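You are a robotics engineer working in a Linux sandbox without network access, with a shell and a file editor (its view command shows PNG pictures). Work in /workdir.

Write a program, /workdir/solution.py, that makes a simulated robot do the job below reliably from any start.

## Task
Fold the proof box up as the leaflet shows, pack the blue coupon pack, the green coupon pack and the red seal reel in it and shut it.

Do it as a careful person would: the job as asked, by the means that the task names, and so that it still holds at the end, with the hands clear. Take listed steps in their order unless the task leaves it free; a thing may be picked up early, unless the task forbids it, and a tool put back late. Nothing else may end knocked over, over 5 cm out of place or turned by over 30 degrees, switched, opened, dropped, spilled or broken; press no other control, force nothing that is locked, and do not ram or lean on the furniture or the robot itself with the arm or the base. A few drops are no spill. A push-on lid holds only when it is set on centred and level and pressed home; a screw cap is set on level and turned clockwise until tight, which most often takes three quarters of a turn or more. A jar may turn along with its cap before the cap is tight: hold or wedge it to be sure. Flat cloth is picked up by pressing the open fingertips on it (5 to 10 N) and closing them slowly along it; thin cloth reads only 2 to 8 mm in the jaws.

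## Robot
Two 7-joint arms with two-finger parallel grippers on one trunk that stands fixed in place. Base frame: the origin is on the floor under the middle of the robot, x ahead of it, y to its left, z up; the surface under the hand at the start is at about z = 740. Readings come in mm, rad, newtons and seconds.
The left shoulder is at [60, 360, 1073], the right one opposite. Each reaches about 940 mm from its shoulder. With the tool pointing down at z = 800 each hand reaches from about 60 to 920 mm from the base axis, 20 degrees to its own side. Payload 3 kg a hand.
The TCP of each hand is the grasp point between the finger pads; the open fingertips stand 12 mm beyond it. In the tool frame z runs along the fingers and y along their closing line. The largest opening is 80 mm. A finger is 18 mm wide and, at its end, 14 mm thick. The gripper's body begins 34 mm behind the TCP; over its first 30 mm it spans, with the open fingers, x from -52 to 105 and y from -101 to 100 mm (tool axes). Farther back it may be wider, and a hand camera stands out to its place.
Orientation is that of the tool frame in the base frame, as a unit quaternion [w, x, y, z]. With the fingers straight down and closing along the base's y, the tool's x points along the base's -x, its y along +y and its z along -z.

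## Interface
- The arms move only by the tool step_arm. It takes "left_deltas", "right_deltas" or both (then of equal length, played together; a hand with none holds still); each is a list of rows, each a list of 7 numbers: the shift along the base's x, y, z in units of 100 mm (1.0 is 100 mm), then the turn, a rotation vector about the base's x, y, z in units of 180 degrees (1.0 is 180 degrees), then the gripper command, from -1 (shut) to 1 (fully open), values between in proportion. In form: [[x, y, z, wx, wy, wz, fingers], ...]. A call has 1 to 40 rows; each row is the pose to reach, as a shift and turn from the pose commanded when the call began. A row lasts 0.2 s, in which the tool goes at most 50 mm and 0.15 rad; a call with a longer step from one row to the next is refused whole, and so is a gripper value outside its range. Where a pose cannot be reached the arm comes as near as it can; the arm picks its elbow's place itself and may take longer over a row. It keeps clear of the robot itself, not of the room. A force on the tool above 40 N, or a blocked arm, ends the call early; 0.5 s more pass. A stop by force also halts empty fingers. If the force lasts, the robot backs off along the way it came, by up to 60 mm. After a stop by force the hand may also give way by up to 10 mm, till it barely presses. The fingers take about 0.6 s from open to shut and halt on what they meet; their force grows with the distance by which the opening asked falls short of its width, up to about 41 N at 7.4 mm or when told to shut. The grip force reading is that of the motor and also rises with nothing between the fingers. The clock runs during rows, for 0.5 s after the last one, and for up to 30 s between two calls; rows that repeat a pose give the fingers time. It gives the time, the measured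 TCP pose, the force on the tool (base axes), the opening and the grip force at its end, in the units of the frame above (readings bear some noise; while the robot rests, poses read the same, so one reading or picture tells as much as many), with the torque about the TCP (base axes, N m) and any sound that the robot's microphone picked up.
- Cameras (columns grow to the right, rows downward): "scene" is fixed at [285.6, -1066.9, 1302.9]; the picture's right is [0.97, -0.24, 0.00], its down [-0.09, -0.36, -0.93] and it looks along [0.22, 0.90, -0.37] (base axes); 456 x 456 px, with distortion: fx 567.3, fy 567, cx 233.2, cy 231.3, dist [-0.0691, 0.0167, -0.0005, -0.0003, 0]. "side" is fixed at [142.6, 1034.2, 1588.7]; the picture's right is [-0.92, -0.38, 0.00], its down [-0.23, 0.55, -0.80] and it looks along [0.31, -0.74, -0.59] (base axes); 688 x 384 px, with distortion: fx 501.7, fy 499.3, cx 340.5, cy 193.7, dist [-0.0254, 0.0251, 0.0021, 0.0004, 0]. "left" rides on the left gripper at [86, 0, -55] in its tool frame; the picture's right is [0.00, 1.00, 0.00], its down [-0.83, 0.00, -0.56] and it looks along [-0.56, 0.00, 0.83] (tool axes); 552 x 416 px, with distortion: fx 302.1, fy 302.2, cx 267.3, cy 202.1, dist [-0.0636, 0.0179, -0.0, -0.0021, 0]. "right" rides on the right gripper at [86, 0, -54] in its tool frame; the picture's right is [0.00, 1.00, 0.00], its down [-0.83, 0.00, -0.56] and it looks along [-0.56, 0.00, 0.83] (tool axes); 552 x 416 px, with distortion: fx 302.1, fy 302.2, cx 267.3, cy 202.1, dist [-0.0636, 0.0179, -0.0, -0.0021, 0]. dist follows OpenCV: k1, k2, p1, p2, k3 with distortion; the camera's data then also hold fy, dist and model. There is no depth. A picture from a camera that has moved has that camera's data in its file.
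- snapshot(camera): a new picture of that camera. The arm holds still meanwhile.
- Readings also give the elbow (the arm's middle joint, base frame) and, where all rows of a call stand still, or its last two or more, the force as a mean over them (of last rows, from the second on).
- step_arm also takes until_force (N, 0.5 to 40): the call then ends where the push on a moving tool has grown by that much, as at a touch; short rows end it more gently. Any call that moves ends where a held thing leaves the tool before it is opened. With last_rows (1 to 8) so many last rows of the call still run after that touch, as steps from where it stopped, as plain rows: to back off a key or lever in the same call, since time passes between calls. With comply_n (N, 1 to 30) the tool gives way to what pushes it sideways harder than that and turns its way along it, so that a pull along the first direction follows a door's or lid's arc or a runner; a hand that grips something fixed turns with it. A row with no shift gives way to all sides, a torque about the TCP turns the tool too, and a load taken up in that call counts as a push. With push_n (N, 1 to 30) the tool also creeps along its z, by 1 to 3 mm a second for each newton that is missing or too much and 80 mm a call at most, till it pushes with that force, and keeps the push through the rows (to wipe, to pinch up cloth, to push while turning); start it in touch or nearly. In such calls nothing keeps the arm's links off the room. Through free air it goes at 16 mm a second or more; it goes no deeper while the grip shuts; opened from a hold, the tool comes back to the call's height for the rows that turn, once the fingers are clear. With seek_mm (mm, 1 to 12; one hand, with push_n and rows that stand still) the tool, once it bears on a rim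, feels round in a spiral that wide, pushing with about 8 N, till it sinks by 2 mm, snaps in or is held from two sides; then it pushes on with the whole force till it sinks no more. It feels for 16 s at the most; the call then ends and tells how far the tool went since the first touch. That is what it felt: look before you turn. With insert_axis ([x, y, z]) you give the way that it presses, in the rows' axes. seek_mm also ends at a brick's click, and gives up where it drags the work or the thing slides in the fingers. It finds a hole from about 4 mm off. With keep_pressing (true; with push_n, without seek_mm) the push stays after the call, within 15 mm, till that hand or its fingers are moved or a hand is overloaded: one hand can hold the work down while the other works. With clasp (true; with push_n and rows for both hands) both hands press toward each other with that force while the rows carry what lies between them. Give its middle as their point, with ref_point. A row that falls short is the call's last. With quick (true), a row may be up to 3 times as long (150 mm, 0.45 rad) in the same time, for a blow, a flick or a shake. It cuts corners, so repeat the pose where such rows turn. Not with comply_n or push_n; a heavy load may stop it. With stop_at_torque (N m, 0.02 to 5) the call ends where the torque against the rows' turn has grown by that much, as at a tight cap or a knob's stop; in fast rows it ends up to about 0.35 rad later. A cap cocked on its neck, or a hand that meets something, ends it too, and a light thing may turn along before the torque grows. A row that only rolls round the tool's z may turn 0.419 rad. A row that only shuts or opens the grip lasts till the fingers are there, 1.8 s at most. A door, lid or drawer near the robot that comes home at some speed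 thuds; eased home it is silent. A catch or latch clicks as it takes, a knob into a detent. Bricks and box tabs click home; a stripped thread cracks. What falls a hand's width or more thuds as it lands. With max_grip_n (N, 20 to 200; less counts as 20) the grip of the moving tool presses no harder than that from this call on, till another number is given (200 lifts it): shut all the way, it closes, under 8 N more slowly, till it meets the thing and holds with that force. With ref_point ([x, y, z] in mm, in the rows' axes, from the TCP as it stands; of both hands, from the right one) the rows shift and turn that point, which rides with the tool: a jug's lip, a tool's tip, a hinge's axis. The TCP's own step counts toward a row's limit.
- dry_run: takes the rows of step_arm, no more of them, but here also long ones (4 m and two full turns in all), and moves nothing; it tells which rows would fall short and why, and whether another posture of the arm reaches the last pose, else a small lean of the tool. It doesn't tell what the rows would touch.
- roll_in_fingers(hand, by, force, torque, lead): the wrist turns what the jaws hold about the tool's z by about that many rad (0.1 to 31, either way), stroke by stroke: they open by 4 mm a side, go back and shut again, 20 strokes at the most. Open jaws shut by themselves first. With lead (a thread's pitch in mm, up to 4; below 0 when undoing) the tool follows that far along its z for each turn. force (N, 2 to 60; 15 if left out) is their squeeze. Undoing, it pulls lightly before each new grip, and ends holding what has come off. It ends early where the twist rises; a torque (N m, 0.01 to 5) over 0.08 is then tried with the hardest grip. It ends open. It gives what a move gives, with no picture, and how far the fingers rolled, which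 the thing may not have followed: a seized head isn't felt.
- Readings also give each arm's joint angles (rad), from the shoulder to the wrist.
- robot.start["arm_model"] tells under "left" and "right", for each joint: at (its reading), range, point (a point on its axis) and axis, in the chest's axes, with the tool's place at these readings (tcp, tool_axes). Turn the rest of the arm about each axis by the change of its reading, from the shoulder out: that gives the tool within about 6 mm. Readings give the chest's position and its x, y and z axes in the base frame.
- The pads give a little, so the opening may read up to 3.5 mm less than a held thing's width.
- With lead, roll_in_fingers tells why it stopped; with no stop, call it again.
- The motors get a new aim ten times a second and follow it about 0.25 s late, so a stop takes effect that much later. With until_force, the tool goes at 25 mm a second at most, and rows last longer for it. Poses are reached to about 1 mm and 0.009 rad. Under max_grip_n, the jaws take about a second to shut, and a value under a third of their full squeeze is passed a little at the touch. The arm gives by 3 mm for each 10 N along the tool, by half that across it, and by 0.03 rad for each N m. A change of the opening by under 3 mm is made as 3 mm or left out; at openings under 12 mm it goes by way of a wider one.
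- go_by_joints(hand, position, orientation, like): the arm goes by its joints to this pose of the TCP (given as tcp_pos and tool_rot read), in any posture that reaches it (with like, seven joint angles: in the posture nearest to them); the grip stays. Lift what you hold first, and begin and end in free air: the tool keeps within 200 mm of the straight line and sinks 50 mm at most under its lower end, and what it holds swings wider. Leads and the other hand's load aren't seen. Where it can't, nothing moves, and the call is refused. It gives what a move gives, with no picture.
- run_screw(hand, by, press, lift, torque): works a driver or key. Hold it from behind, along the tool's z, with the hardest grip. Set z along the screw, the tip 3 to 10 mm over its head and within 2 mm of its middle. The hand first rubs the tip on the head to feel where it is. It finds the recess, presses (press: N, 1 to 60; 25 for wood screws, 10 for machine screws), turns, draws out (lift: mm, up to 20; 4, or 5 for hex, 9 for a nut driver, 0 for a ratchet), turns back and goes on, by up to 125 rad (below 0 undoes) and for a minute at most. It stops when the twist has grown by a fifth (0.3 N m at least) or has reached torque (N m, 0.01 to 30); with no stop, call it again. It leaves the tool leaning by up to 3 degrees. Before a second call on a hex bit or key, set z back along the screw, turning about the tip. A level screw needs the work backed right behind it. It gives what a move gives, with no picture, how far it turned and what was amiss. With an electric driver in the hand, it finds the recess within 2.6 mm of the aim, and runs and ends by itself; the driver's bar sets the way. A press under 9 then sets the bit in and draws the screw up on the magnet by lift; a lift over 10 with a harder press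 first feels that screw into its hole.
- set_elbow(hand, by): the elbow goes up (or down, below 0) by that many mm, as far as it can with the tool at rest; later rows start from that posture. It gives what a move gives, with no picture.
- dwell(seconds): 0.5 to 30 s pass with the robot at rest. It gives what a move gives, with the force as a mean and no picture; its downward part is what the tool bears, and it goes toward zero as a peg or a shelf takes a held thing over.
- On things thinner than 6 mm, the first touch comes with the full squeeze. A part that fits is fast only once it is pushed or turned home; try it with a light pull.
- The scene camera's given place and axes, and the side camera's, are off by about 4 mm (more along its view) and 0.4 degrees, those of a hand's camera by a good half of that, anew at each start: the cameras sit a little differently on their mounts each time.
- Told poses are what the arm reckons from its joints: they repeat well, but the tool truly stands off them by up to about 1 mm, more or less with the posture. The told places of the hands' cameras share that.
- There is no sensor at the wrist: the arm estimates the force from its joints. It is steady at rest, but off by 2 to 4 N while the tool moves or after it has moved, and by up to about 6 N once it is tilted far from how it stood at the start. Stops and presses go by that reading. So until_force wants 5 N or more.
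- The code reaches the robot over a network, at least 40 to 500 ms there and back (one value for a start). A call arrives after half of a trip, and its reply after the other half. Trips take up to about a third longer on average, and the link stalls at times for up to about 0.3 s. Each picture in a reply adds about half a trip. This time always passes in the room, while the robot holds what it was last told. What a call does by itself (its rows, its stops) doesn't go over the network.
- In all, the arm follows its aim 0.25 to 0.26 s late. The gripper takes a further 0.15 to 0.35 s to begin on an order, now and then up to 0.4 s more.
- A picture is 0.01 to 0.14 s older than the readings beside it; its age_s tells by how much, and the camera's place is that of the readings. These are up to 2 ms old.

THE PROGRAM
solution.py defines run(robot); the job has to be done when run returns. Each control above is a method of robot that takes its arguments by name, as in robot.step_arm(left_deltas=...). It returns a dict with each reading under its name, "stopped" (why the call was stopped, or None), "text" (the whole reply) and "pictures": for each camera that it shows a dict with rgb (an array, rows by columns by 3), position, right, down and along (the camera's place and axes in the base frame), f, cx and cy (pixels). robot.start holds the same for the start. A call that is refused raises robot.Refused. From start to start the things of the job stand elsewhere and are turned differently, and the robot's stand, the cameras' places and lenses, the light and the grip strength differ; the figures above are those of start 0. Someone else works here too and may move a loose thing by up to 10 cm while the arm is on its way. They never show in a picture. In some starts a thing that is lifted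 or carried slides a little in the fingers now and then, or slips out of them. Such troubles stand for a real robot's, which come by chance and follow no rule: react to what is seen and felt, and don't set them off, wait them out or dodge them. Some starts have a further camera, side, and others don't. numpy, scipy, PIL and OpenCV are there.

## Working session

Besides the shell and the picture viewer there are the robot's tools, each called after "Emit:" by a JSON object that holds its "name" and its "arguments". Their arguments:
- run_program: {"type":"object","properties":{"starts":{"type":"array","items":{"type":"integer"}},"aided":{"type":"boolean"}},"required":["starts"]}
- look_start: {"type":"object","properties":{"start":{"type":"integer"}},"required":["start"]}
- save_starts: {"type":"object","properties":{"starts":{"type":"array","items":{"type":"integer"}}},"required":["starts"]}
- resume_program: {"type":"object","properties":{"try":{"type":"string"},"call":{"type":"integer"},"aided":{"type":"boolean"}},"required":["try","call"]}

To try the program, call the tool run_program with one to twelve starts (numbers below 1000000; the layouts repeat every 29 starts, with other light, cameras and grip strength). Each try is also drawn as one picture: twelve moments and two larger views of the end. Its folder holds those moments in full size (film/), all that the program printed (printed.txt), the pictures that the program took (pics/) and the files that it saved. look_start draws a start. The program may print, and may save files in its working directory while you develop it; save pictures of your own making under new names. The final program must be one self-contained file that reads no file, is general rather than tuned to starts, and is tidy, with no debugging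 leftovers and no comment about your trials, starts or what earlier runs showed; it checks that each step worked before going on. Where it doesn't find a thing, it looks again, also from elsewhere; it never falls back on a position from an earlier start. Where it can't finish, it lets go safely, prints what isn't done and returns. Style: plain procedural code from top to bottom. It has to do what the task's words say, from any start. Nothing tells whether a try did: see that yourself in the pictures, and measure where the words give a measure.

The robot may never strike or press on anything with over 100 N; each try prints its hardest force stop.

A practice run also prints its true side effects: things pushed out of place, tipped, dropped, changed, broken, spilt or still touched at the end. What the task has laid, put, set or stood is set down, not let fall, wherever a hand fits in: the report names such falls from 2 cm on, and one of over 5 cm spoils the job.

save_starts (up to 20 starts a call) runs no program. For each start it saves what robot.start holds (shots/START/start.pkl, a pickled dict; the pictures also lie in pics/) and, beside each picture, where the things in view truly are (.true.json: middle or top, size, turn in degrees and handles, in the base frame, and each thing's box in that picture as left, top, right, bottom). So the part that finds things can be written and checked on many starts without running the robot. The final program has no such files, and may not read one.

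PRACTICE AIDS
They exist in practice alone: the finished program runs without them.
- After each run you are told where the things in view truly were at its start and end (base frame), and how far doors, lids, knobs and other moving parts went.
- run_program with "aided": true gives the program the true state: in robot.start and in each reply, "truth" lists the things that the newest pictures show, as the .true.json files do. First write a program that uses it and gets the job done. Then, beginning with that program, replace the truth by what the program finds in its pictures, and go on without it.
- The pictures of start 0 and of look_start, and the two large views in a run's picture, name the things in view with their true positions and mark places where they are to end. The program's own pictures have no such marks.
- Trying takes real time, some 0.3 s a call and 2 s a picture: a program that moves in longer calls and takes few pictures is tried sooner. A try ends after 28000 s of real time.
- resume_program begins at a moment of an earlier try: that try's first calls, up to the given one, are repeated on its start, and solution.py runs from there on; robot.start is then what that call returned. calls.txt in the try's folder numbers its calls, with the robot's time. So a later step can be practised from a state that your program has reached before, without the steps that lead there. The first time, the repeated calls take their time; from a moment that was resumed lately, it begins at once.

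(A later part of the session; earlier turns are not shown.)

```bash
cd /workdir && cat src/p3_steps.py
```

```text
# ---------------------------------------------------------------- looking

def look_with_both(left_pose, right_pose):
    move({LEFT: [left_pose] * 2, RIGHT: [right_pose] * 2})
    straighten_arms()
    return [look(LEFT), look(RIGHT)]


def survey():
    """Pictures of the whole table from high up, each time from slightly different places."""
    lift_hands(240)
    ahead, aside = ((0, 0), (40, 50), (-30, 25))[S.surveys % 3]
    S.surveys += 1
    views = []
    for x, y, height, lean in ((400, 360, 430, 5), (440, 150, 430, 5), (400, 230, 450, 28)):
        views += look_with_both(*[viewpoint((x + ahead, side * (y + aside), height), 180, lean) for side in (1, -1)])
    return views


def find_box_anew(known=True):
    """Looks for the box all over the table and gives those views. One that was seen before cannot have turned far."""
    views = survey()
    searches = [((550, 0, S.box[2]), (300, 380, 60 if known else 180))]
    for middle, spread in [(S.box, (160, 160, 45))] * known + searches:
        fits = []
        for choice in S.unsure[0] if S.unsure else [{}]:
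            angles = {**S.angles, **choice}
            fits.append(fit_box(views, search_box(views, angles, middle, spread), angles, list(choice)))
        box, angles, share = max(fits, key=lambda fit: fit[2])
        if share > 0.4:
            S.box, S.angles = box, angles
            return views
    raise Trouble("the box was not found")


def lift_hands(height=130):
    """Takes both hands straight up, clear of the box."""
    if min(tip(hand)[2] for hand in (LEFT, RIGHT)) < height - 10:
        move({hand: [shifted(hand, UP * max(0, height - tip(hand)[2]))] for hand in (LEFT, RIGHT)})


def overlook():
    lift_hands()
    x, y = np.clip(from_box((-55, 85, 0))[:2], (340, -180), (530, 180))
    return look_with_both(viewpoint((x, y + 130, 310), 180, 15), viewpoint((x, y - 130, 310), 180, 15))


def may_change(*names, angles=range(0, 106, 7)):
    """Notes the creases that the next look at the box has to measure afresh."""
    S.unsure = [[{name: angle} for angle in angles] for name in names]


def locate():
    """Looks at the box and updates its pose and its creases."""
    last_seen = S.box, dict(S.angles)
    for again in (False, True):
        if again:
            find_box_anew()
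        views = overlook()
        changed = {name for choices in S.unsure for name in choices[0]}
        for choices in S.unsure:
            S.angles.update(likeliest(views, choices))
        loose = [name for name in PANELS if (S.angles[name] or name in changed) and name not in S.fixed]
        box, angles, share = fit_box(views, S.box, S.angles, loose)
        if share > 0.7:
            S.box, S.angles, S.unsure = box, angles, []
            S.angles.update({name: ear_seen(views, name) for name in changed & EARS.keys()})
            return
        S.box, S.angles = last_seen[0], dict(last_seen[1])
    raise Trouble("the box does not look as it should")


def calibrate_cameras():
    """Finds how the cameras sit on the hands, from views of the flat blank from several sides."""
    views = overlook()
    for height in (270, 150):
        views += look_with_both(viewpoint(from_box((0, 350, height)), 90, 0), viewpoint(from_box((0, -200, height)), 270, 0))
    box, _, share = fit_box(views, S.box, S.angles, calibrate=True)
    if share < 0.85:
        raise Trouble("the views of the blank do not agree")
    S.box, S.calibrated = box, True
    locate()


def find_item_anew(name):
    place = search_item(survey(), name)
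    if place is None:
        raise Trouble(f"the {name} was not found")
    S.places[name] = place


def sight_item(view, name):
    """The middle of the item's colour, its size and the direction across that, seen from straight above; or None."""
    span = np.arange(-130, 130, 1.0)
    points = grid(span + S.places[name][0], span + S.places[name][1], ITEM_HEIGHT)
    colour = np.nan_to_num(from_above([view], points, lambda v: colour_of(v, name)))
    patch = np.uint8(colour > 0.5)
    for operation, size in ((cv2.MORPH_CLOSE, 3), (cv2.MORPH_OPEN, 7), (cv2.MORPH_CLOSE, 15)):
        patch = cv2.morphologyEx(patch, operation, np.ones((size, size), np.uint8))
    contours = cv2.findContours(patch, cv2.RETR_EXTERNAL, cv2.CHAIN_APPROX_NONE)[0]
    contours = [contour for contour in contours if 700 < cv2.contourArea(cv2.convexHull(contour)) < 4000]
    if not contours:
        return None
    (j, i), (along, across), angle = cv2.minAreaRect(max(contours, key=cv2.contourArea))
    return points[0, 0, :2] + (i, j), max(along, across), 90 - angle - (90 if along > across else 0)


# ---------------------------------------------------------------- handling the items

def stand_by(hand):
    """Takes a hand out of the other one's way."""
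    go(hand, on_table((430, 440 if hand == LEFT else -440, 250), tool(180), 80))


def sight_closely(hand, name):
    """Looks at the item from above until the camera is right over it. Gives its width and the direction of its length."""
    for _ in range(3):
        heading = 0 if np.linalg.norm(from_shoulder(hand, S.places[name])) > 540 else 180
        go(hand, *[viewpoint((*S.places[name], 210), heading, 34)] * 2)
        found = sight_item(look(hand), name)
        if found is None:
            break
        off = np.linalg.norm(found[0] - S.places[name])
        S.places[name] = found[0]
        if off < 12:
            return found[1:]
    S.lost.add(name)
    raise Trouble(f"the {name} is not where it was")


def near_box(name, margin=70):
    return np.all(abs(to_box((*S.places[name], 0))[:2] - (0, 105)) < (90 + margin, 195 + margin))


def propped_up(hand, name):
    """A last, slanting look at the item. It shows whether it has moved, and how high up it leans on the box."""
    view = look(hand)
    found = sight_item(view, name)
    if found is not None:
        seems, should = found[0] - view.position[:2], S.places[name] - view.position[:2]
        nearer = np.clip(1 - should @ seems / (seems @ seems), 0, 0.35 * near_box(name))
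        if np.linalg.norm(seems * (1 - nearer) - should) < 20:
            return max(0, nearer * (view.position[2] - ITEM_HEIGHT) - 8)
    raise Trouble(f"the {name} has moved")


def toward_room(name):
    """The direction, in the box frame, that leads an item away from the standing card beside it."""
    place = to_box((*S.places[name], 0))
    if near_box(name, 0):
        away = (0, 190 * (place[1] > 85), 0) - place
    else:
        away = place - np.clip(place, (-80, -80, 0), (80, 290, 0))
    return away / np.linalg.norm(away)


def draw_clear(hand, name, axes):
    """Slides an item that has fallen against the card away from it, with the fingertips on its top."""
    rise(hand, 85)
    go(hand, *[on_table((*S.places[name], 85), axes, 0)] * 3)
    if touch(hand, on_table((*S.places[name], 15), axes, 0), step=4):
        if hand == LEFT:
            hold(RIGHT, 0, -85, 270, 270, 40, top=51)
        else:
            hold(LEFT, 0, 280, 90, 90, 20)
        go(hand, shifted(hand, toward_room(name) * 35), step=3, push_n=6)
        S.places[name] = from_box(tip(hand))[:2]


def lay_flat(hand, name, axes):
    """Tips over a pack that has fallen on its edge."""
    across = axes[:2, 0] * np.sign(axes[:, 0] @ turn(UP, S.box[2]) @ toward_room(name))
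    go(hand, *[on_table((*S.places[name] - 26 * across, height), axes, 0) for height in (110, 70, 70)])
    go(hand, *[on_table((*S.places[name] + way * across, 42), axes, 0) for way in (-26, 15)], until_force=12, step=5)
    rise(hand, 110)


def pick(name):
    """Grips the item and gives the hand that holds it."""
    if name in S.lost:
        find_item_anew(name)
        S.lost.remove(name)
    hand, item = LEFT if S.places[name][1] > 0 else RIGHT, ITEMS[name]
    lift_hands()
    stand_by(other(hand))
    size, length_along = sight_closely(hand, name)
    least = 65 if hand == LEFT else 115
    heading = 180 if "reel" in name else (length_along - least) % 180 + least
    x, y = from_shoulder(hand, S.places[name])
    lean = np.interp(np.hypot(x, y), [260, 335, 770, 860], [15, 0, 0, -25])
    axes = tool(heading, np.degrees(np.arctan2(y, x)), lean)
    if size < 42:
        lay_flat(hand, name, axes)
        raise Trouble(f"the {name} did not lie flat")
    cramped = near_box(name) and box_height() > 15
    width, low = item.width + (9 if cramped else 22), 6 + CARD * near_box(name, 10) + 30 * abs(axes[2, 1])

    def over(height, width):
        return on_table((*S.places[name], height), axes, width)

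    go(hand, over(110, 80), *[over(low + (75 if cramped else 55), 80)] * 2)
    low += propped_up(hand, name)
    go(hand, *[over(low + height, width) for height in ((60, 55, 50) if cramped else (40, 30, 22))])
    blocked = touch(hand, over(low, width), push=12, step=5)
    if not blocked:
        go(hand, *[over(low, 0)] * 4, max_grip_n=30)
    if blocked or abs(opening(hand) - item.width + 1) > 4:
        grip(hand, width, max_grip_n=200)
        if cramped:
            draw_clear(hand, name, axes)
        raise Trouble(f"the fingers did not get round the {name}")
    S.held = (hand, name, axes, low)
    return hand


def set_down(place, axes, floor, carry):
    """Carries the held item with its underside `carry` above the table and sets it down."""
    hand, name, _, low = S.held
    go(hand, shifted(hand, UP * (carry + low - tip(hand)[2])), step=25)
    go(hand, *[on_table((*place, carry + low), axes, 0)] * 2, step=30)
    if opening(hand) < ITEMS[name].width - 6:
        raise Trouble(f"the {name} slipped out")
    go(hand, on_table((*place, min(carry, floor + 52) + low), axes, 0), step=15)
    touch(hand, on_table((*place, floor + 2), axes, 0), step=4)
    S.places[name], S.held = np.array(place), None
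    grip(hand, ITEMS[name].width + 7, max_grip_n=200)
    go(hand, shifted(hand, UP * 110), step=25)


def box_height():
    return max((PRISMS[name] @ rotation.T + shift)[:, 2].max() for name, (rotation, shift) in fold_up(S.box, S.angles).items())


def pack(name):
    """Sets an item on its seat in the tray and notes how far off it has come to lie."""
    S.off_seat.pop(name, None)
    locate()
    hand = pick(name)
    over_lid = to_box((*S.places[name], 0))[1] > 90
    set_down(from_box((*ITEMS[name].seat, 0))[:2], tool(180 + S.box[2]), CARD, box_height() + 18 if over_lid else 68)
    _, length_along = sight_closely(hand, name)
    askew = 0 if "reel" in name else abs((length_along - S.box[2] + 90) % 180 - 90)
    S.off_seat[name] = max(*abs(to_box((*S.places[name], 0))[:2] - ITEMS[name].seat) / (1, 1.5), askew / 1.5)
    locate()


# ---------------------------------------------------------------- laying the blank out

WORK_Y = -114


def work_pose():
    """Where the blank is to lie: square to the robot, with room for the hands on both long sides."""
    beyond = S.clutter[:, (YS > WORK_Y - 130) & (YS < WORK_Y + 340)].any(1) & (XS > S.edge + 150)
    farthest = XS[beyond].min(initial=900) - 200
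    return np.array([max(min(max(500, S.edge + 160), farthest, 570), S.edge + 110, 400), WORK_Y, 0])


def room_around_work():
    """Each cell's distance from all that the blank and the hands will pass over."""
    way = [footprint(S.box + (S.goal - S.box) * t, 145, -195, 340) for t in np.linspace(0, 1, 9)]
    return np.min(way + [footprint(S.goal, 165, -235, 365)], axis=0)


def in_the_way(name):
    return room_around_work().flat[distance_from(S.places[name]).argmin()] < ITEMS[name].radius


def park(name):
    """Sets an item aside at the nearest place that is roomy, or else as roomy as can be."""
    radius, place = ITEMS[name].radius, S.places[name]
    margins = [cv2.distanceTransform(np.uint8(~S.clutter), cv2.DIST_L2, 5) * CELL - 25, room_around_work() - 20]
    margins += [distance_from(S.places[neighbour]) - ITEMS[neighbour].radius - 10 for neighbour in ITEMS.keys() - {name}]
    in_reach = ((XS > max(S.edge + radius + 15, 300)) & (XS < 790))[:, None] & (YS * place[1] > 0) & (abs(YS) < 560)
    room = np.where(in_reach, np.minimum(np.min(margins, axis=0) - radius, 0), -np.inf)
    if room.max() < -35:
        raise Trouble(f"there is no free place for the {name}")
    i, j = np.unravel_index((distance_from(place) - 30 * room).argmin(), room.shape)
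    hand = pick(name)
    set_down((XS[i], YS[j]), tool(180 if room[i, j] < 0 else heading_of(hand, S.aim[hand][1])), 0, 30)


def lies_well(slack=1.0):
    return np.all(abs(S.box - S.goal) < np.array([7, 15, 3]) * slack)


def slide_box():
    """Slides the box to its place with a fingertip of each hand pressed lightly on it.

    A hand that moves away from the robot leans ahead, so that its fingers trail and do not dig in.
    """
    spots = np.array([(x, y, CARD) for y in range(-150, 291, 20) for x in (0, -50, 50)], float)
    if box_height() > 15:
        spots = spots[(spots[:, 0] == 0) & (spots[:, 1] > 25)]
    spots = spots[from_box(spots)[:, 0] > max(S.edge + 30, 300)]
    rights, lefts = (spots[np.linalg.norm(from_shoulder(hand, from_box(spots)), axis=1) < 760] for hand in (RIGHT, LEFT))
    pairs = [(abs(b[1] - a[1] - 360) + abs(a[1] + b[1] - 140) / 4 + abs(a[0]) + abs(b[0]), tuple(a), tuple(b))
             for a in rights for b in lefts if from_box(b)[1] - from_box(a)[1] > 130 and b[1] - a[1] > 255]
    if not pairs:
        raise Trouble("the box is out of reach")
    spots = dict(zip((RIGHT, LEFT), min(pairs)[1:]))

    leans = {hand: 15 * (from_box(spot, S.goal)[0] > from_box(spot)[0]) for hand, spot in spots.items()}
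    corners = {hand: (-9 if leans[hand] else 0, 0, 12) for hand in spots}

    def over(hand, box, height):
        return on_table(from_box((*spots[hand][:2], height), box), tool(180, 0, leans[hand]), 0, corners[hand])

    move({hand: [over(hand, S.box, 130), over(hand, S.box, 16)] for hand in spots})
    move({hand: [over(hand, S.box, 7)] for hand in spots}, step=4)
    for hand in spots:
        if not touch(hand, over(hand, S.box, -3)):
            raise Trouble("the box was not felt")
    way = [S.box + (S.goal - S.box) * t for t in np.linspace(0, 1.1, 7)]
    move({hand: [over(hand, box, tip(hand, corners[hand])[2]) for box in way[:1] * 3 + way] for hand in spots}, step=4, push_n=9)
    S.box = S.goal.copy()
    move({hand: [shifted(hand, UP * 17)] for hand in spots}, step=6)
    for hand in spots:
        resync(hand)
    locate()


# ---------------------------------------------------------------- folding

def hold(hand, x, y, heading, lean_to, lean, width=80, top=CARD):
    """Pins the box to the table with the fingertips."""
    axes = tool(heading, lean_to, lean)
    at = (9 * np.round(toward(heading) @ toward(lean_to)), 0, 12)
    go(hand, on_box((x, y, top + 77), axes, width, at), on_box((x, y, top + 11), axes, width, at))
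    go(hand, on_box((x, y, top + 4), axes, width, at), step=4)
    if not touch(hand, on_box((x, y, top - 6), axes, width, at)):
        raise Trouble("the box was not felt")
    press(hand)


def pry(hand, holder, hinge, out, length, heading, raised=0, push=10, width=46, gap=7):
< truncated lines 339-414 >
...(hand, raising(under, length, angle), step=3)
    angles = [40, 48, 56, 64, 72, 81, 90, *np.linspace(100, most, 9)]
    way = [raising(under, length, angle, np.interp(angle, [32, 64, 90, 130], [0, 0.65, 0.85, 1]) * lean) for angle in angles]
    go(hand, *[pose for angle, pose in zip(angles, way) if angle > raised - 10], step=8)
    wait(seconds)
    go(hand, *way[-2:5:-1], under(length * 0.6, length * 0.8, 1, 20), under(length * 0.6 + 15, 80, 1, 20), step=12)
    let_up(holder)


def fold_lengthwise(name, x, y, length, most, seconds):
    """Folds a side or a wing; the hands stand one behind the other and lean apart."""
    sign = 1 if name.startswith("far") else -1
    far = LEFT if from_box((0, y, 0))[1] > 0 else RIGHT
    hand, holder = (far, other(far)) if sign > 0 else (other(far), far)
    out = 90 - 90 * sign
    aside = {LEFT: 130, RIGHT: -130}
    ready = {hand: (sign * (x + length + 5), 60, tool(180, out, 12)), holder: (-sign * 50, 80, tool(180, out + 180, 20))}
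    move({h: [on_box((at, y + aside[h], 130), axes, 60), on_box((at, y + aside[h] / 2, 80), axes, 60), on_box((at, y, z), axes, 60)]
          for h, (at, z, axes) in ready.items()})
    hold(holder, -sign * 40, y, 180, out + 180, 20)
    fold(name, hand, holder, (sign * x, y), length, 180, most, seconds=seconds)
    move({h: [shifted(h, UP * (85 - tip(h)[2])), shifted(h, (0, aside[h], 130 - tip(h)[2]))] for h in aside})
    locate()


SIDES = ("near side", "far side")
WINGS = ("near wing", "far wing")


def fold_side(name):
    fold_lengthwise(name, 91.5, 0, 48, 154, 10)


def fold_wing(name):
    fold_lengthwise(name, 87, 228, 40, 158, 6)


def turn_ear_in(sign_x, sign_y):
    """Pushes an ear in with the shut fingers, then squeezes it against its side so that it stays."""
    squeeze = [(100, 22), (110, 17), (120, 12), (128, 8), (136, 5), (143, 3)]
    squeeze += [(149, 2), (155, 1.5), (161, 1.5)] if sign_y > 0 else [(143, 2), (143, 1.5)]

    def pose(inward, onward, width, height=32):
        lean = np.clip(-inward / 2, 0, 15) if sign_x < 0 else 0
        return on_box((sign_x * (91.5 - inward), sign_y * (83 + onward), height), tool(270, 0, lean), width)

    def face(angle, radius):
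        cos, sin = cos_sin(angle)
        return radius * sin - 1.5 * cos, radius * cos + 1.5 * sin + 9

    go(RIGHT, pose(-38, 42, 0, 90), pose(-38, 42, 0, 54))
    go(RIGHT, pose(-38, 42, 0), step=12)
    way = [pose(-27, 42, 0)] + [pose(face(angle, 34)[0] - 14, face(angle, 34)[1], 0) for angle in range(0, 76, 15)]
    go(RIGHT, *way, pose(14, 15, 0), pose(7, 15, 0))
    grip(RIGHT, 62)
    way = []
    for angle, gap in squeeze:
        inward, onward = face(angle, 38)
        middle, width = (inward - gap) / 2, inward + gap
        way.append(pose(middle, onward, width))
    go(RIGHT, *way, way[-1], way[-1])
    wait(5 if sign_y > 0 else 3)
    go(RIGHT, *[pose(middle, onward, width + 12)] * 2,
       *[pose(middle + 20 * t, onward, width + 12 + (68 - width) * t) for t in (0.25, 0.5, 0.75, 1, 1, 1)])
    go(RIGHT, shifted(RIGHT, UP * 58))


EARS = {"near back ear": (-1, 1), "far back ear": (1, 1), "far front ear": (1, -1), "near front ear": (-1, -1)}


def ears_out():
    """A back ear has to stay square at least, or its lower edge wedges the back wall."""
    return [name for name in EARS if S.angles[name] < (90 if "back" in name else 70)]


def fold_ears():
    move({LEFT: [on_box((0, 285, 130), tool(90, 90, 20), 80)], RIGHT: [on_box((-60, -30, 130), tool(270), 0)]})
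    hold(LEFT, 0, 280, 90, 90, 20)
    may_change(*ears_out(), angles=(0, 15, 45, 90))
    S.fixed.update(EARS)
    for name in ears_out():
        turn_ear_in(*EARS[name])
        S.angles[name] = 90
    let_up(LEFT)
    locate()


FRONT = ("front wall", "wall top", "inner wall")


def raise_front():
    """Lifts the front wall and what hangs on it off the table."""
    move({LEFT: [on_box((0, 100, 130), tool(180), 0)], RIGHT: [on_box((0, -210, 130), tool(270), 80)]})
    hold(LEFT, 0, 30, 180, 90, 8, width=0)
    may_change("front wall")
    under = pry(RIGHT, LEFT, (0, -86.5), 270, 103.8, 270, push=8, width=80)
    for angle in (5.5, 8, 12, 17):
        go(RIGHT, raising(under, 103.8, angle), step=3)
    go(RIGHT, *[raising(under, 103.8 - angle / 15, angle) for angle in range(24, 61, 6)], step=8)
    go(RIGHT, shifted(RIGHT, (0, -64, 5)), step=10)
    let_up(LEFT)
    locate()


def roll_front():
    """Stands the front wall up, turns its top over the ears and latches the inner wall's tabs."""
    move({LEFT: [on_box((0, 215, 130), tool(90, 90, 20), 80)], RIGHT: [on_box((0, -220, 130), tool(180), 0)]})
    hold(LEFT, 0, 200, 90, 90, 20)
    may_change(*FRONT)

    def pose(y, height, width, lean=0):
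        return on_box((0, y, height), tool(180, 270, lean), width, (0, width / 2, 12))

    def face(angle, radius):
        cos, sin = cos_sin(angle)
        cos_half, sin_half = cos_sin(angle / 2)
        return -86.5 + 6.8 * sin_half + radius * sin - 1.5 * cos, 49.5 + 6.8 * cos_half + radius * cos + 1.5 * sin

    go(RIGHT, pose(-220, 110, 0, 15), pose(-220, 25, 0, 15))
    go(RIGHT, pose(-215, 10, 0, 15), step=8)
    way = []
    for angle in range(10, 91, 8):
        cos, sin = cos_sin(angle)
        way.append(pose(-100.5 - 100 * cos - 1.5 * sin, max(10, 100 * sin - 13), 0, 15 * min(1, (90 - angle) / 30)))
    go(RIGHT, *way)
    way = [face(angle, 32 + angle / 8) for angle in range(10, 91, 10)]
    go(RIGHT, *[pose(y - 14, height, 0) for y, height in way])
    go(RIGHT, *[pose(*face(90, 31), width) for width in (15, 30, 45, 56, 56, 56, 56)])
    way = []
    for angle, gap, radius in ((100, 16, 32), (110, 12, 33), (120, 8, 34), (130, 5, 35),
                               (140, 3, 37), (148, 2, 39), (154, 2, 41), (158, 2, 42)):
        y, height = face(angle, radius)
        way.append(pose(y, height, y + 88 + gap))
    for _ in range(8):
        if not go(RIGHT, *way, until_force=16, step=4):
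            break
        passed = sum(position[2] > measured(RIGHT)[0][2] for position, _, _ in way)
        way = way[max(0, passed - 1):]
        go(RIGHT, shifted(RIGHT, UP * 3))
    let_up(LEFT)
    go(RIGHT, pose(-57, 12, 33), pose(-57, 8.5, 33), pose(-57, 8.5, 33), step=2)
    go(RIGHT, *[pose(width - 89, 8.5, width) for width in (28, 28, 23, 23, 18, 18, 14, 14)])
    for _ in range(6):
        if not latched():
            with suppress(Trouble):
                latch()
    grip(RIGHT, 80)
    rise(RIGHT, 75)
    S.angles.update(dict.fromkeys(FRONT, 90))
    if latched():
        S.angles.update(dict.fromkeys(SIDES, 89.5))
        S.fixed.update(FRONT + SIDES)
        may_change()
    locate()


def latch():
    """The jaws bring the tabs to their slots and hold them there lightly while the palm presses them home."""
    go(RIGHT, *[on_box((0, -83, 9.5), tool(180), 16)] * 2, max_grip_n=200)
    grip(RIGHT, 0)
    grip(RIGHT, 0, max_grip_n=20)
    touch(RIGHT, shifted(RIGHT, -UP * 18), push=28)
    grip(RIGHT, 13, max_grip_n=200)
    touch(RIGHT, shifted(RIGHT, -UP * 12), push=22)


def latched():
    """Each of the inner wall's two tabs clicks as it takes."""
    return S.clicks >= 2


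LID_STATES = [{"back wall": wall, "lid": lid} for wall, lid in
              ((2, 4), (12, 6), (25, 12), (40, 25), (10, 45), (50, 45), (65, 55), (85, 35), (85, 60), (90, 75), (90, 90))]


def hold_tray():
    height = max(130, box_height() + 30)
    move({LEFT: [on_box((0, 340, height), tool(90), 46)], RIGHT: [on_box((0, -115, height), tool(270, 270, 40), 80)]})
    hold(RIGHT, 0, -85, 270, 270, 40, top=51)
    S.unsure = [LID_STATES]


def behind_lid(outward, height, _square, lean):
    return on_box((0, 86.5 + outward, height), tool(90, 90, lean), 46, (-9, 0, 12))


def bearing(length, angle, overlap, under=behind_lid):
    """The pose of the fingers that bear the lid at this angle, `overlap` in from the lid's end."""
    wall_cos, wall_sin = cos_sin(np.interp(angle, [0, 30, 90, 130, 180], [0, 18, 64, 88, 90]))
    cos, sin = cos_sin(angle)
    lean = np.interp(angle, [2, 8, 14, 20, 90, 130, 150, 180], [0, 10, 30, 45, 45, 30, 15, 8])
    back_cos, back_sin = cos_sin(max(angle, 90 - lean))
    return under(48 * wall_cos + length * cos + 1.5 * sin - overlap * back_cos,
                 1 + 48 * wall_sin + length * sin - 1.5 * cos - overlap * back_sin,
                 np.clip((angle - 18) / 12, 0, 1), lean)


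def lid_angle():
    return S.angles["back wall"] + S.angles["lid"]


def start_lid(length, gap):
    """Gets the fingertips under the lid's end and raises it a little. Deeper in, it would butt on the pads' ledge."""
    if lid_angle() > 57 or 48 * cos_sin(S.angles["back wall"])[1] + length * cos_sin(lid_angle())[1] > 18:
        go(LEFT, behind_lid(length + 80, 80, 1, 25), behind_lid(length + 80, 22, 1, 25))
        go(LEFT, behind_lid(length + 70, 11, 1, 25), behind_lid(length + 43, 11, 1, 25), step=8)
        go(LEFT, *[bearing(length, angle, 12) for angle in (12, 14, 17, 20, 25, 30)], step=10)
    else:
        under = pry(LEFT, RIGHT, (0, 86.5), 90, 48 + length, 90, push=6.5, gap=gap)
        for angle in (4, 7, 10):
            go(LEFT, bearing(length, angle, 5.5, under), step=5)
        go(LEFT, *[bearing(length, angle, 5.5, under) for angle in (12, 14, 17, 20)],
           bearing(length, 25, 9, under), bearing(length, 30, 12, under), step=10)


def back_wall_seen():
    """How far the back wall has come up with the lid that the fingers bear; the lid's own crease may give instead."""
    _, y, z = tip(LEFT, (-9, 0, 12))
    choices = [{"back wall": wall, "lid": np.degrees(np.arctan2(z - 48 * sin - 1.5, y - 48 * cos - 88)) - wall}
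               for wall in range(15, 86, 5) for cos, sin in [cos_sin(wall)]]
    seen = likeliest([look(LEFT), look(RIGHT)], choices + LID_STATES[:5])
    if seen not in choices:
        raise Trouble("the lid has slipped off the fingers")
    return seen["back wall"]


def swing_back_wall_up(length, gap, overlaps):
    """Raises the back wall by swinging the lid, and tells whether it followed. If not, the fingers end behind it."""
    if lid_angle() >= 85:
        go(LEFT, behind_lid(120, 130, 1, 35), behind_lid(75, 35, 1, 35))
        return False
    start_lid(length, gap)
    bent = (S.angles["lid"] / 14) ** 2
    for angles, least in (((40, 50, 60, 70, 70), 38), ((80, 90, 97, 105, 105), 68)):
        go(LEFT, *[bearing(length, angle, np.interp(angle, (30, 45, 70), overlaps) + bent) for angle in angles], step=20)
        if back_wall_seen() < least:
            go(LEFT, behind_lid(43, length - 34, 1, 45), behind_lid(43, 80, 1, 45), behind_lid(46, 35, 1, 35), step=12)
            return False
    go(LEFT, bearing(length, 115, 20), bearing(length, 125, 20), step=20)
    return True


def push_back_wall_up():
    """Lifts the wall by the lid's foot until the fingers can get in behind the wall itself, then pushes it upright."""
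    go(LEFT, *[behind_lid(*np.multiply(cos_sin(angle), 48) + (1.5, 18.5), 1, 35) for angle in range(20, 71, 10)], step=6)
    wait(3)
    go(LEFT, behind_lid(53, 40, 1, 35), behind_lid(53, 12, 1, 35), step=8)
    go(LEFT, *[raising(behind_lid, 48, angle, 35) for angle in np.linspace(25, 93, 6)], step=6)
    wait(3)


def lid_lies_back():
    return abs(S.angles["back wall"]) + abs(S.angles["lid"]) < 20


def fold_back_wall():
    """Stands the back wall up, then lays the lid back to have its wings and flap folded."""
    hold_tray()
    if not S.wall_folded:
        if swing_back_wall_up(202, 7, (12, 9, 6)):
            back = [bearing(202, angle, 20) for angle in range(115, 44, -10)]
        else:
            push_back_wall_up()
            back = [behind_lid(60, 45, 1, 35)]
        S.wall_folded = True
        go(LEFT, *back, on_box((0, 360, 130), tool(90, 90, 30), 46), step=30)
    arc = [np.multiply(cos_sin(angle), 190 + angle / 3) + (86.5, 3) for angle in range(100, 9, -15)]
    go(LEFT, on_box((0, 360, 275), tool(90), 80), on_box((0, arc[0][0], 275), tool(90), 80))
    go(LEFT, *[on_box((0, y, height), tool(90), 80) for y, height in arc], on_box((0, 275, 12), tool(90), 80), step=25)
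    touch(LEFT, on_box((0, 275, -3), tool(90), 80), push=10)
    wait(4)
    rise(LEFT, 60)
    let_up(RIGHT)
    S.angles.update(LID_STATES[0])
    locate()


def fold_flap():
    """The flap is left a little open, so that it springs against the front wall and keeps the lid shut."""
    move({LEFT: [on_box((0, 355, 130), tool(90), 46)], RIGHT: [on_box((0, 170, 130), tool(270, 270, 15), 80)]})
    hold(RIGHT, 0, 200, 270, 270, 15)
    fold("flap", LEFT, RIGHT, (0, 297.7), 38.8, 90, 120, lean=22)
    locate()


def lid_at(*angles):
    """Poses of the fingers on the lid, near its hinge, where they leave room for the other hand at the flap."""
    return [bearing(164, angle, 100) for angle in angles]


def before_flap(y, height):
    return on_box((0, y, height), tool(270, 270, 40), 80, (-9, 0, 12))


def swing_lid():
    """Brings the lid over the tray. The back wall has to stand first, or the wings catch on the ears."""
    hold_tray()
    if swing_back_wall_up(164, 28, (12, 12, 20)):
        onward = [bearing(164, angle, 20) for angle in (133, 142, 150, 158)]
    else:
        push_back_wall_up()
        go(LEFT, behind_lid(1, 50, 1, 35), behind_lid(-10, 78, 1, 35), behind_lid(-30, 85, 1, 30), behind_lid(-49, 96, 1, 25), step=6)
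        onward = lid_at(143, 150, 157)
    let_up(RIGHT)
    go(RIGHT, before_flap(-145, 90))
    go(LEFT, *onward, step=8)


def tuck_flap():
    """One hand bears down on the lid while the other nudges the flap on till it drops in behind the front wall."""
    go(LEFT, *lid_at(161), step=8)
    go(RIGHT, before_flap(-110, 90), before_flap(-90, 86), before_flap(-78, 76), step=4)
    move({LEFT: lid_at(164), RIGHT: [before_flap(-74, 64.5)]}, step=2)
    go(LEFT, *lid_at(168, 173, 173), step=1.5)
    for y in range(-72, -49, 2):
        if measured(LEFT)[0][2] - S.aim[LEFT][0][2] < 4:
            go(RIGHT, before_flap(y - 16, 66), before_flap(-135, 90), step=4)
            return
        go(RIGHT, *[before_flap(y, 64.5)] * 2)
    raise Trouble("the flap does not go in")


def shut():
    """Swings the lid over, tucks its flap in and presses it level with the front wall."""
    if lid_angle() < 140:
        swing_lid()
    else:
        move({LEFT: [behind_lid(20, 170, 1, 20)], RIGHT: [before_flap(-170, 190), before_flap(-135, 90)]})
    S.unsure = [LID_STATES, [{"flap": angle} for angle in (25, 45, 65, 90)]]
    if lid_angle() < 168:
        tuck_flap()
    move({LEFT: lid_at(177, 177), RIGHT: [before_flap(-160, 110), before_flap(-230, 150)]}, step=10)
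    wait(5)
    go(LEFT, behind_lid(-70, 75, 1, 8), on_box((0, -76, 75), tool(90), 46), on_box((0, -76, 62), tool(90), 46), step=20)
    touch(LEFT, on_box((0, -76, 45), tool(90), 46), push=15)
    wait(5)
    let_up(LEFT)
    S.angles.update(LID_STATES[-1], flap=90)
    locate()


def is_shut():
    return lid_angle() > 175
```

```bash
cd /workdir && sed -n 335,420p src/p3_steps.py; cat src/p4_run.py
```

```text
    press(hand)


def pry(hand, holder, hinge, out, length, heading, raised=0, push=10, width=46, gap=7):
    """Gets a finger under the edge of a panel that lies flat on the table.

    One finger pushes against the edge and lifts it by friction; the hand then rolls and turns so
    that the other finger takes over lower down. Gives a function for that finger's poses:
    out from the hinge, up, how far the hand has come square again (0 to 1), and its lean.
    """
    normal, along = toward(out), toward(out + 90)
    upright = tool(heading, out, 0.5)
    half, lift, spring = width / 2 + 14, 7.5, push / 1.8
    first = (-9 * np.sign(toward(heading) @ normal), half * np.sign(upright[:, 1] @ along), 12)
    second = (first[0], -first[1], 12)
    skew, drop = np.degrees(2.5 / half), lift - 1.2

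    def pose(finger, radius, height, yaw, roll, lean=0):
        axes = turn(along, lean) @ turn(normal, np.degrees(roll / (2 * half))) @ turn(UP, yaw) @ upright
        point = (*hinge, 0) + normal * radius + UP * height + along * (half if finger is first else -half)
        return on_box(point, axes, width, finger)

    def lifting(radius, height, roll=-1):
        return pose(first, radius, height, skew, roll)

    def under(outward, height, square, lean):
        rest = 1 - square
        return pose(second, outward + (slack - spring) * rest, floor + height, -skew * rest, drop * rest, lean)

    go(hand, lifting(length + gap, 45), lifting(length + gap, 12))
    go(hand, lifting(length + gap, 4), step=4)
    on_the_table = touch(hand, lifting(length + gap, -5))
    floor = tip(hand, first)[2] + 0.4
    if not on_the_table and raised < 12:
        go(hand, lifting(length + gap, 14), lifting(length - 18, 14), lifting(length - 18, 7), step=8)
        touch(hand, lifting(length - 18, -1))
        floor = tip(hand, first)[2] + 0.4 - CARD
        go(hand, lifting(length - 18, 12), lifting(length + gap, 12), lifting(length + gap, 4), step=8)
    go(hand, lifting(length + gap - 1, floor))
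    idle = force(hand)
    press(holder)
    if raised >= 12:
        floor, slack = max(floor, 0), spring - 4
        return under
    radius = length - 3
    for tries_left in (3, 2, 1, 0):
        go(hand, lifting(radius, floor), step=2)
        missing = push - (force(hand) - idle) @ turn(UP, S.box[2]) @ normal
        if missing < 1.5 or not tries_left:
            break
        radius -= min(3.5, missing / 1.8)
    if missing > push - 2:
        raise Trouble("the panel's edge was not felt")
    slack = radius + spring - length
    for height in (2, 4.5, lift):
        radius = slack + np.sqrt((length - spring) ** 2 - (0.85 * height) ** 2)
        go(hand, lifting(radius, floor + height, height - 1.2), step=2)
    go(hand, pose(first, radius, floor + lift, skew / 2, drop), pose(first, radius, floor + lift, 0, drop))
    go(hand, pose(second, radius, floor + 1.2, -skew / 2, drop), pose(second, radius, floor + 1.2, -skew, drop))
    return under


def raising(under, length, angle, lean=0):
    """The pose of a finger that bears a pried panel at this angle."""
    cos, sin = cos_sin(angle)
    square = np.clip((angle - 25) / 45, 0, 1)
    overlap = 5.3 + 4.2 * square
    back_cos, back_sin = cos_sin(max(angle, 90 - lean))
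    return under(length * cos + 1.5 * sin - overlap * back_cos,
                 length * sin - overlap * back_sin + 1.5 * max(0, -cos), square, lean)


def fold(name, hand, holder, hinge, length, heading, most, lean=28, seconds=6):
    """Folds a panel up and on to the angle `most`, from which it springs back to stand."""
    may_change(name)
    raised = S.angles[name]
    under = pry(hand, holder, hinge, PANELS[name][2], length, heading, raised)
    for angle in np.degrees(6.5 / length) + np.array([4, 9, 15, 22]):
        if angle > raised - 10:
            go(hand, raising(under, length, angle), step=3)
    angles = [40, 48, 56, 64, 72, 81, 90, *np.linspace(100, most, 9)]
    way = [raising(under, length, angle, np.interp(angle, [32, 64, 90, 130], [0, 0.65, 0.85, 1]) * lean) for angle in angles]
    go(hand, *[pose for angle, pose in zip(angles, way) if angle > raised - 10], step=8)
    wait(seconds)
    go(hand, *way[-2:5:-1], under(length * 0.6, length * 0.8, 1, 20), under(length * 0.6 + 15, 80, 1, 20), step=12)
    let_up(holder)


# ---------------------------------------------------------------- the job

def let_go():
    """After a trouble: puts back what a hand still holds, and draws the fingers out and up."""
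    for hand in (LEFT, RIGHT):
        resync(hand)
    if S.held:
        hand, name, axes, _ = S.held
        S.lost.add(name)
        if opening(hand) > ITEMS[name].width - 6:
            with suppress(Trouble):
                set_down(S.places[name], axes, 0, max(tip(hand)[2], 30))
        if S.held and opening(hand) > ITEMS[name].width - 6:
            with suppress(Trouble):
                touch(hand, shifted(hand, UP * (4 - tip(hand)[2])), step=4)
        S.held = None
    for hand in (LEFT, RIGHT):
        with suppress(Trouble):
            grip(hand, min(80, opening(hand) + 10), max_grip_n=200)
            if tip(hand)[2] < 200:
                position, axes, width = S.aim[hand]
                go(hand, (position - 45 * axes[:, 2], axes, width), step=10)
        resync(hand)
    with suppress(Trouble):
        lift_hands(240)


def persist(done, step, *arguments, tries=4, squarely=True):
    """Repeats a step until it is seen to be done; tells whether it is."""
    for _ in range(tries):
        try:
            if S.troubled:
                locate()
                S.troubled = False
            if done():
                return True
            if squarely and not lies_well(1.5):
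                for _ in range(3):
                    if not lies_well():
                        slide_box()
            step(*arguments)
        except Trouble as trouble:
            print(f"{' '.join((step.__name__, *arguments)).replace('_', ' ')}: {trouble}")
            let_go()
            S.troubled = True
    with suppress(Trouble):
        if S.troubled:
            locate()
            S.troubled = False
    return not S.troubled and done()


def begin(robot):
    S.robot, S.reply, S.mirror = robot, robot.start, np.ones(3)
    S.aim = {hand: (*measured(hand), min(80, opening(hand))) for hand in (LEFT, RIGHT)}
    S.mount, S.grey = {LEFT: np.zeros(6), RIGHT: np.zeros(6)}, {}
    S.box, S.angles, S.fixed, S.unsure = np.zeros(3), dict.fromkeys(PANELS, 0.0), set(), []
    S.places, S.lost, S.off_seat, S.held = {}, set(), {}, None
    S.clicks, S.surveys = 0, 0
    S.troubled = S.calibrated = S.wall_folded = False


def take_stock():
    """Finds the blank, the items, the table's edge and what else stands about."""
    views = find_box_anew(known=False)
    if cos_sin(S.box[2])[0] < 0:
        set_mirror(-S.mirror[1])
        views = find_box_anew(known=False)
    S.box[2] = (S.box[2] + 180) % 360 - 180
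    S.box = fit_box(views, S.box, S.angles, calibrate=True)[0]
    S.places = {name: search_item(views, name) for name in ITEMS}
    for name in ITEMS:
        if S.places[name] is None:
            find_item_anew(name)
    S.edge = table_edge(views)
    S.clutter = clutter(views)
    S.goal = work_pose()
    locate()


def do_the_job():
    """Gives what could not be done, or None."""
    for tries_left in (2, 1, 0):
        try:
            take_stock()
            break
        except Trouble as trouble:
            if not tries_left:
                return f"{trouble}; nothing is folded or packed"
    for name in ITEMS:
        persist(lambda: not in_the_way(name), park, name, tries=7, squarely=False)
    persist(lies_well, slide_box, tries=5, squarely=False)
    persist(lambda: S.calibrated, calibrate_cameras, tries=2)

    for name in SIDES:
        if not persist(lambda: S.angles[name] > 80, fold_side, name):
            return f"the {name} is not up; the box is not folded, packed or shut"
    if not persist(lambda: not ears_out(), fold_ears) and min(S.angles[name] for name in EARS) < 70:
        return "the ears are not in; the box is not folded, packed or shut"
    if not persist(lambda: S.angles["front wall"] > 9, raise_front):
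        return "the front wall is not up; the box is not folded, packed or shut"
    if not persist(latched, roll_front, tries=3) and S.angles["front wall"] < 84:
        return "the front wall is not latched; the box is not folded, packed or shut"
    persist(lambda: S.wall_folded and lid_lies_back(), fold_back_wall, tries=3)
    for name in WINGS:
        if not persist(lambda: S.angles[name] > 82, fold_wing, name):
            return f"the lid's {name} is not folded; the box is not packed or shut"
    if not persist(lambda: S.angles["flap"] > 55, fold_flap, squarely=False):
        return "the lid's flap is not folded; the box is not packed or shut"

    for name in ITEMS:
        persist(lambda: S.off_seat.get(name, np.inf) < 5, pack, name, tries=8, squarely=False)
        if S.off_seat.get(name, np.inf) > 20:
            return f"the {name} is not in the box; the box is not shut"
    for name in WINGS:  # an item that slipped out may have bent them open
        persist(lambda: S.angles[name] > 80, fold_wing, name, squarely=False)
    persist(lambda: S.angles["flap"] > 55, fold_flap, squarely=False)
    if not persist(is_shut, shut, tries=3, squarely=False):
        return "the lid is not shut"
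    return None if latched() else "the front wall's tabs were not heard to latch"


def run(robot):
    begin(robot)
    left_undone = do_the_job()
    with suppress(Trouble):
        lift_hands(200)
    print(f"Not done: {left_undone}." if left_undone else "The box is folded, packed and shut.")
```

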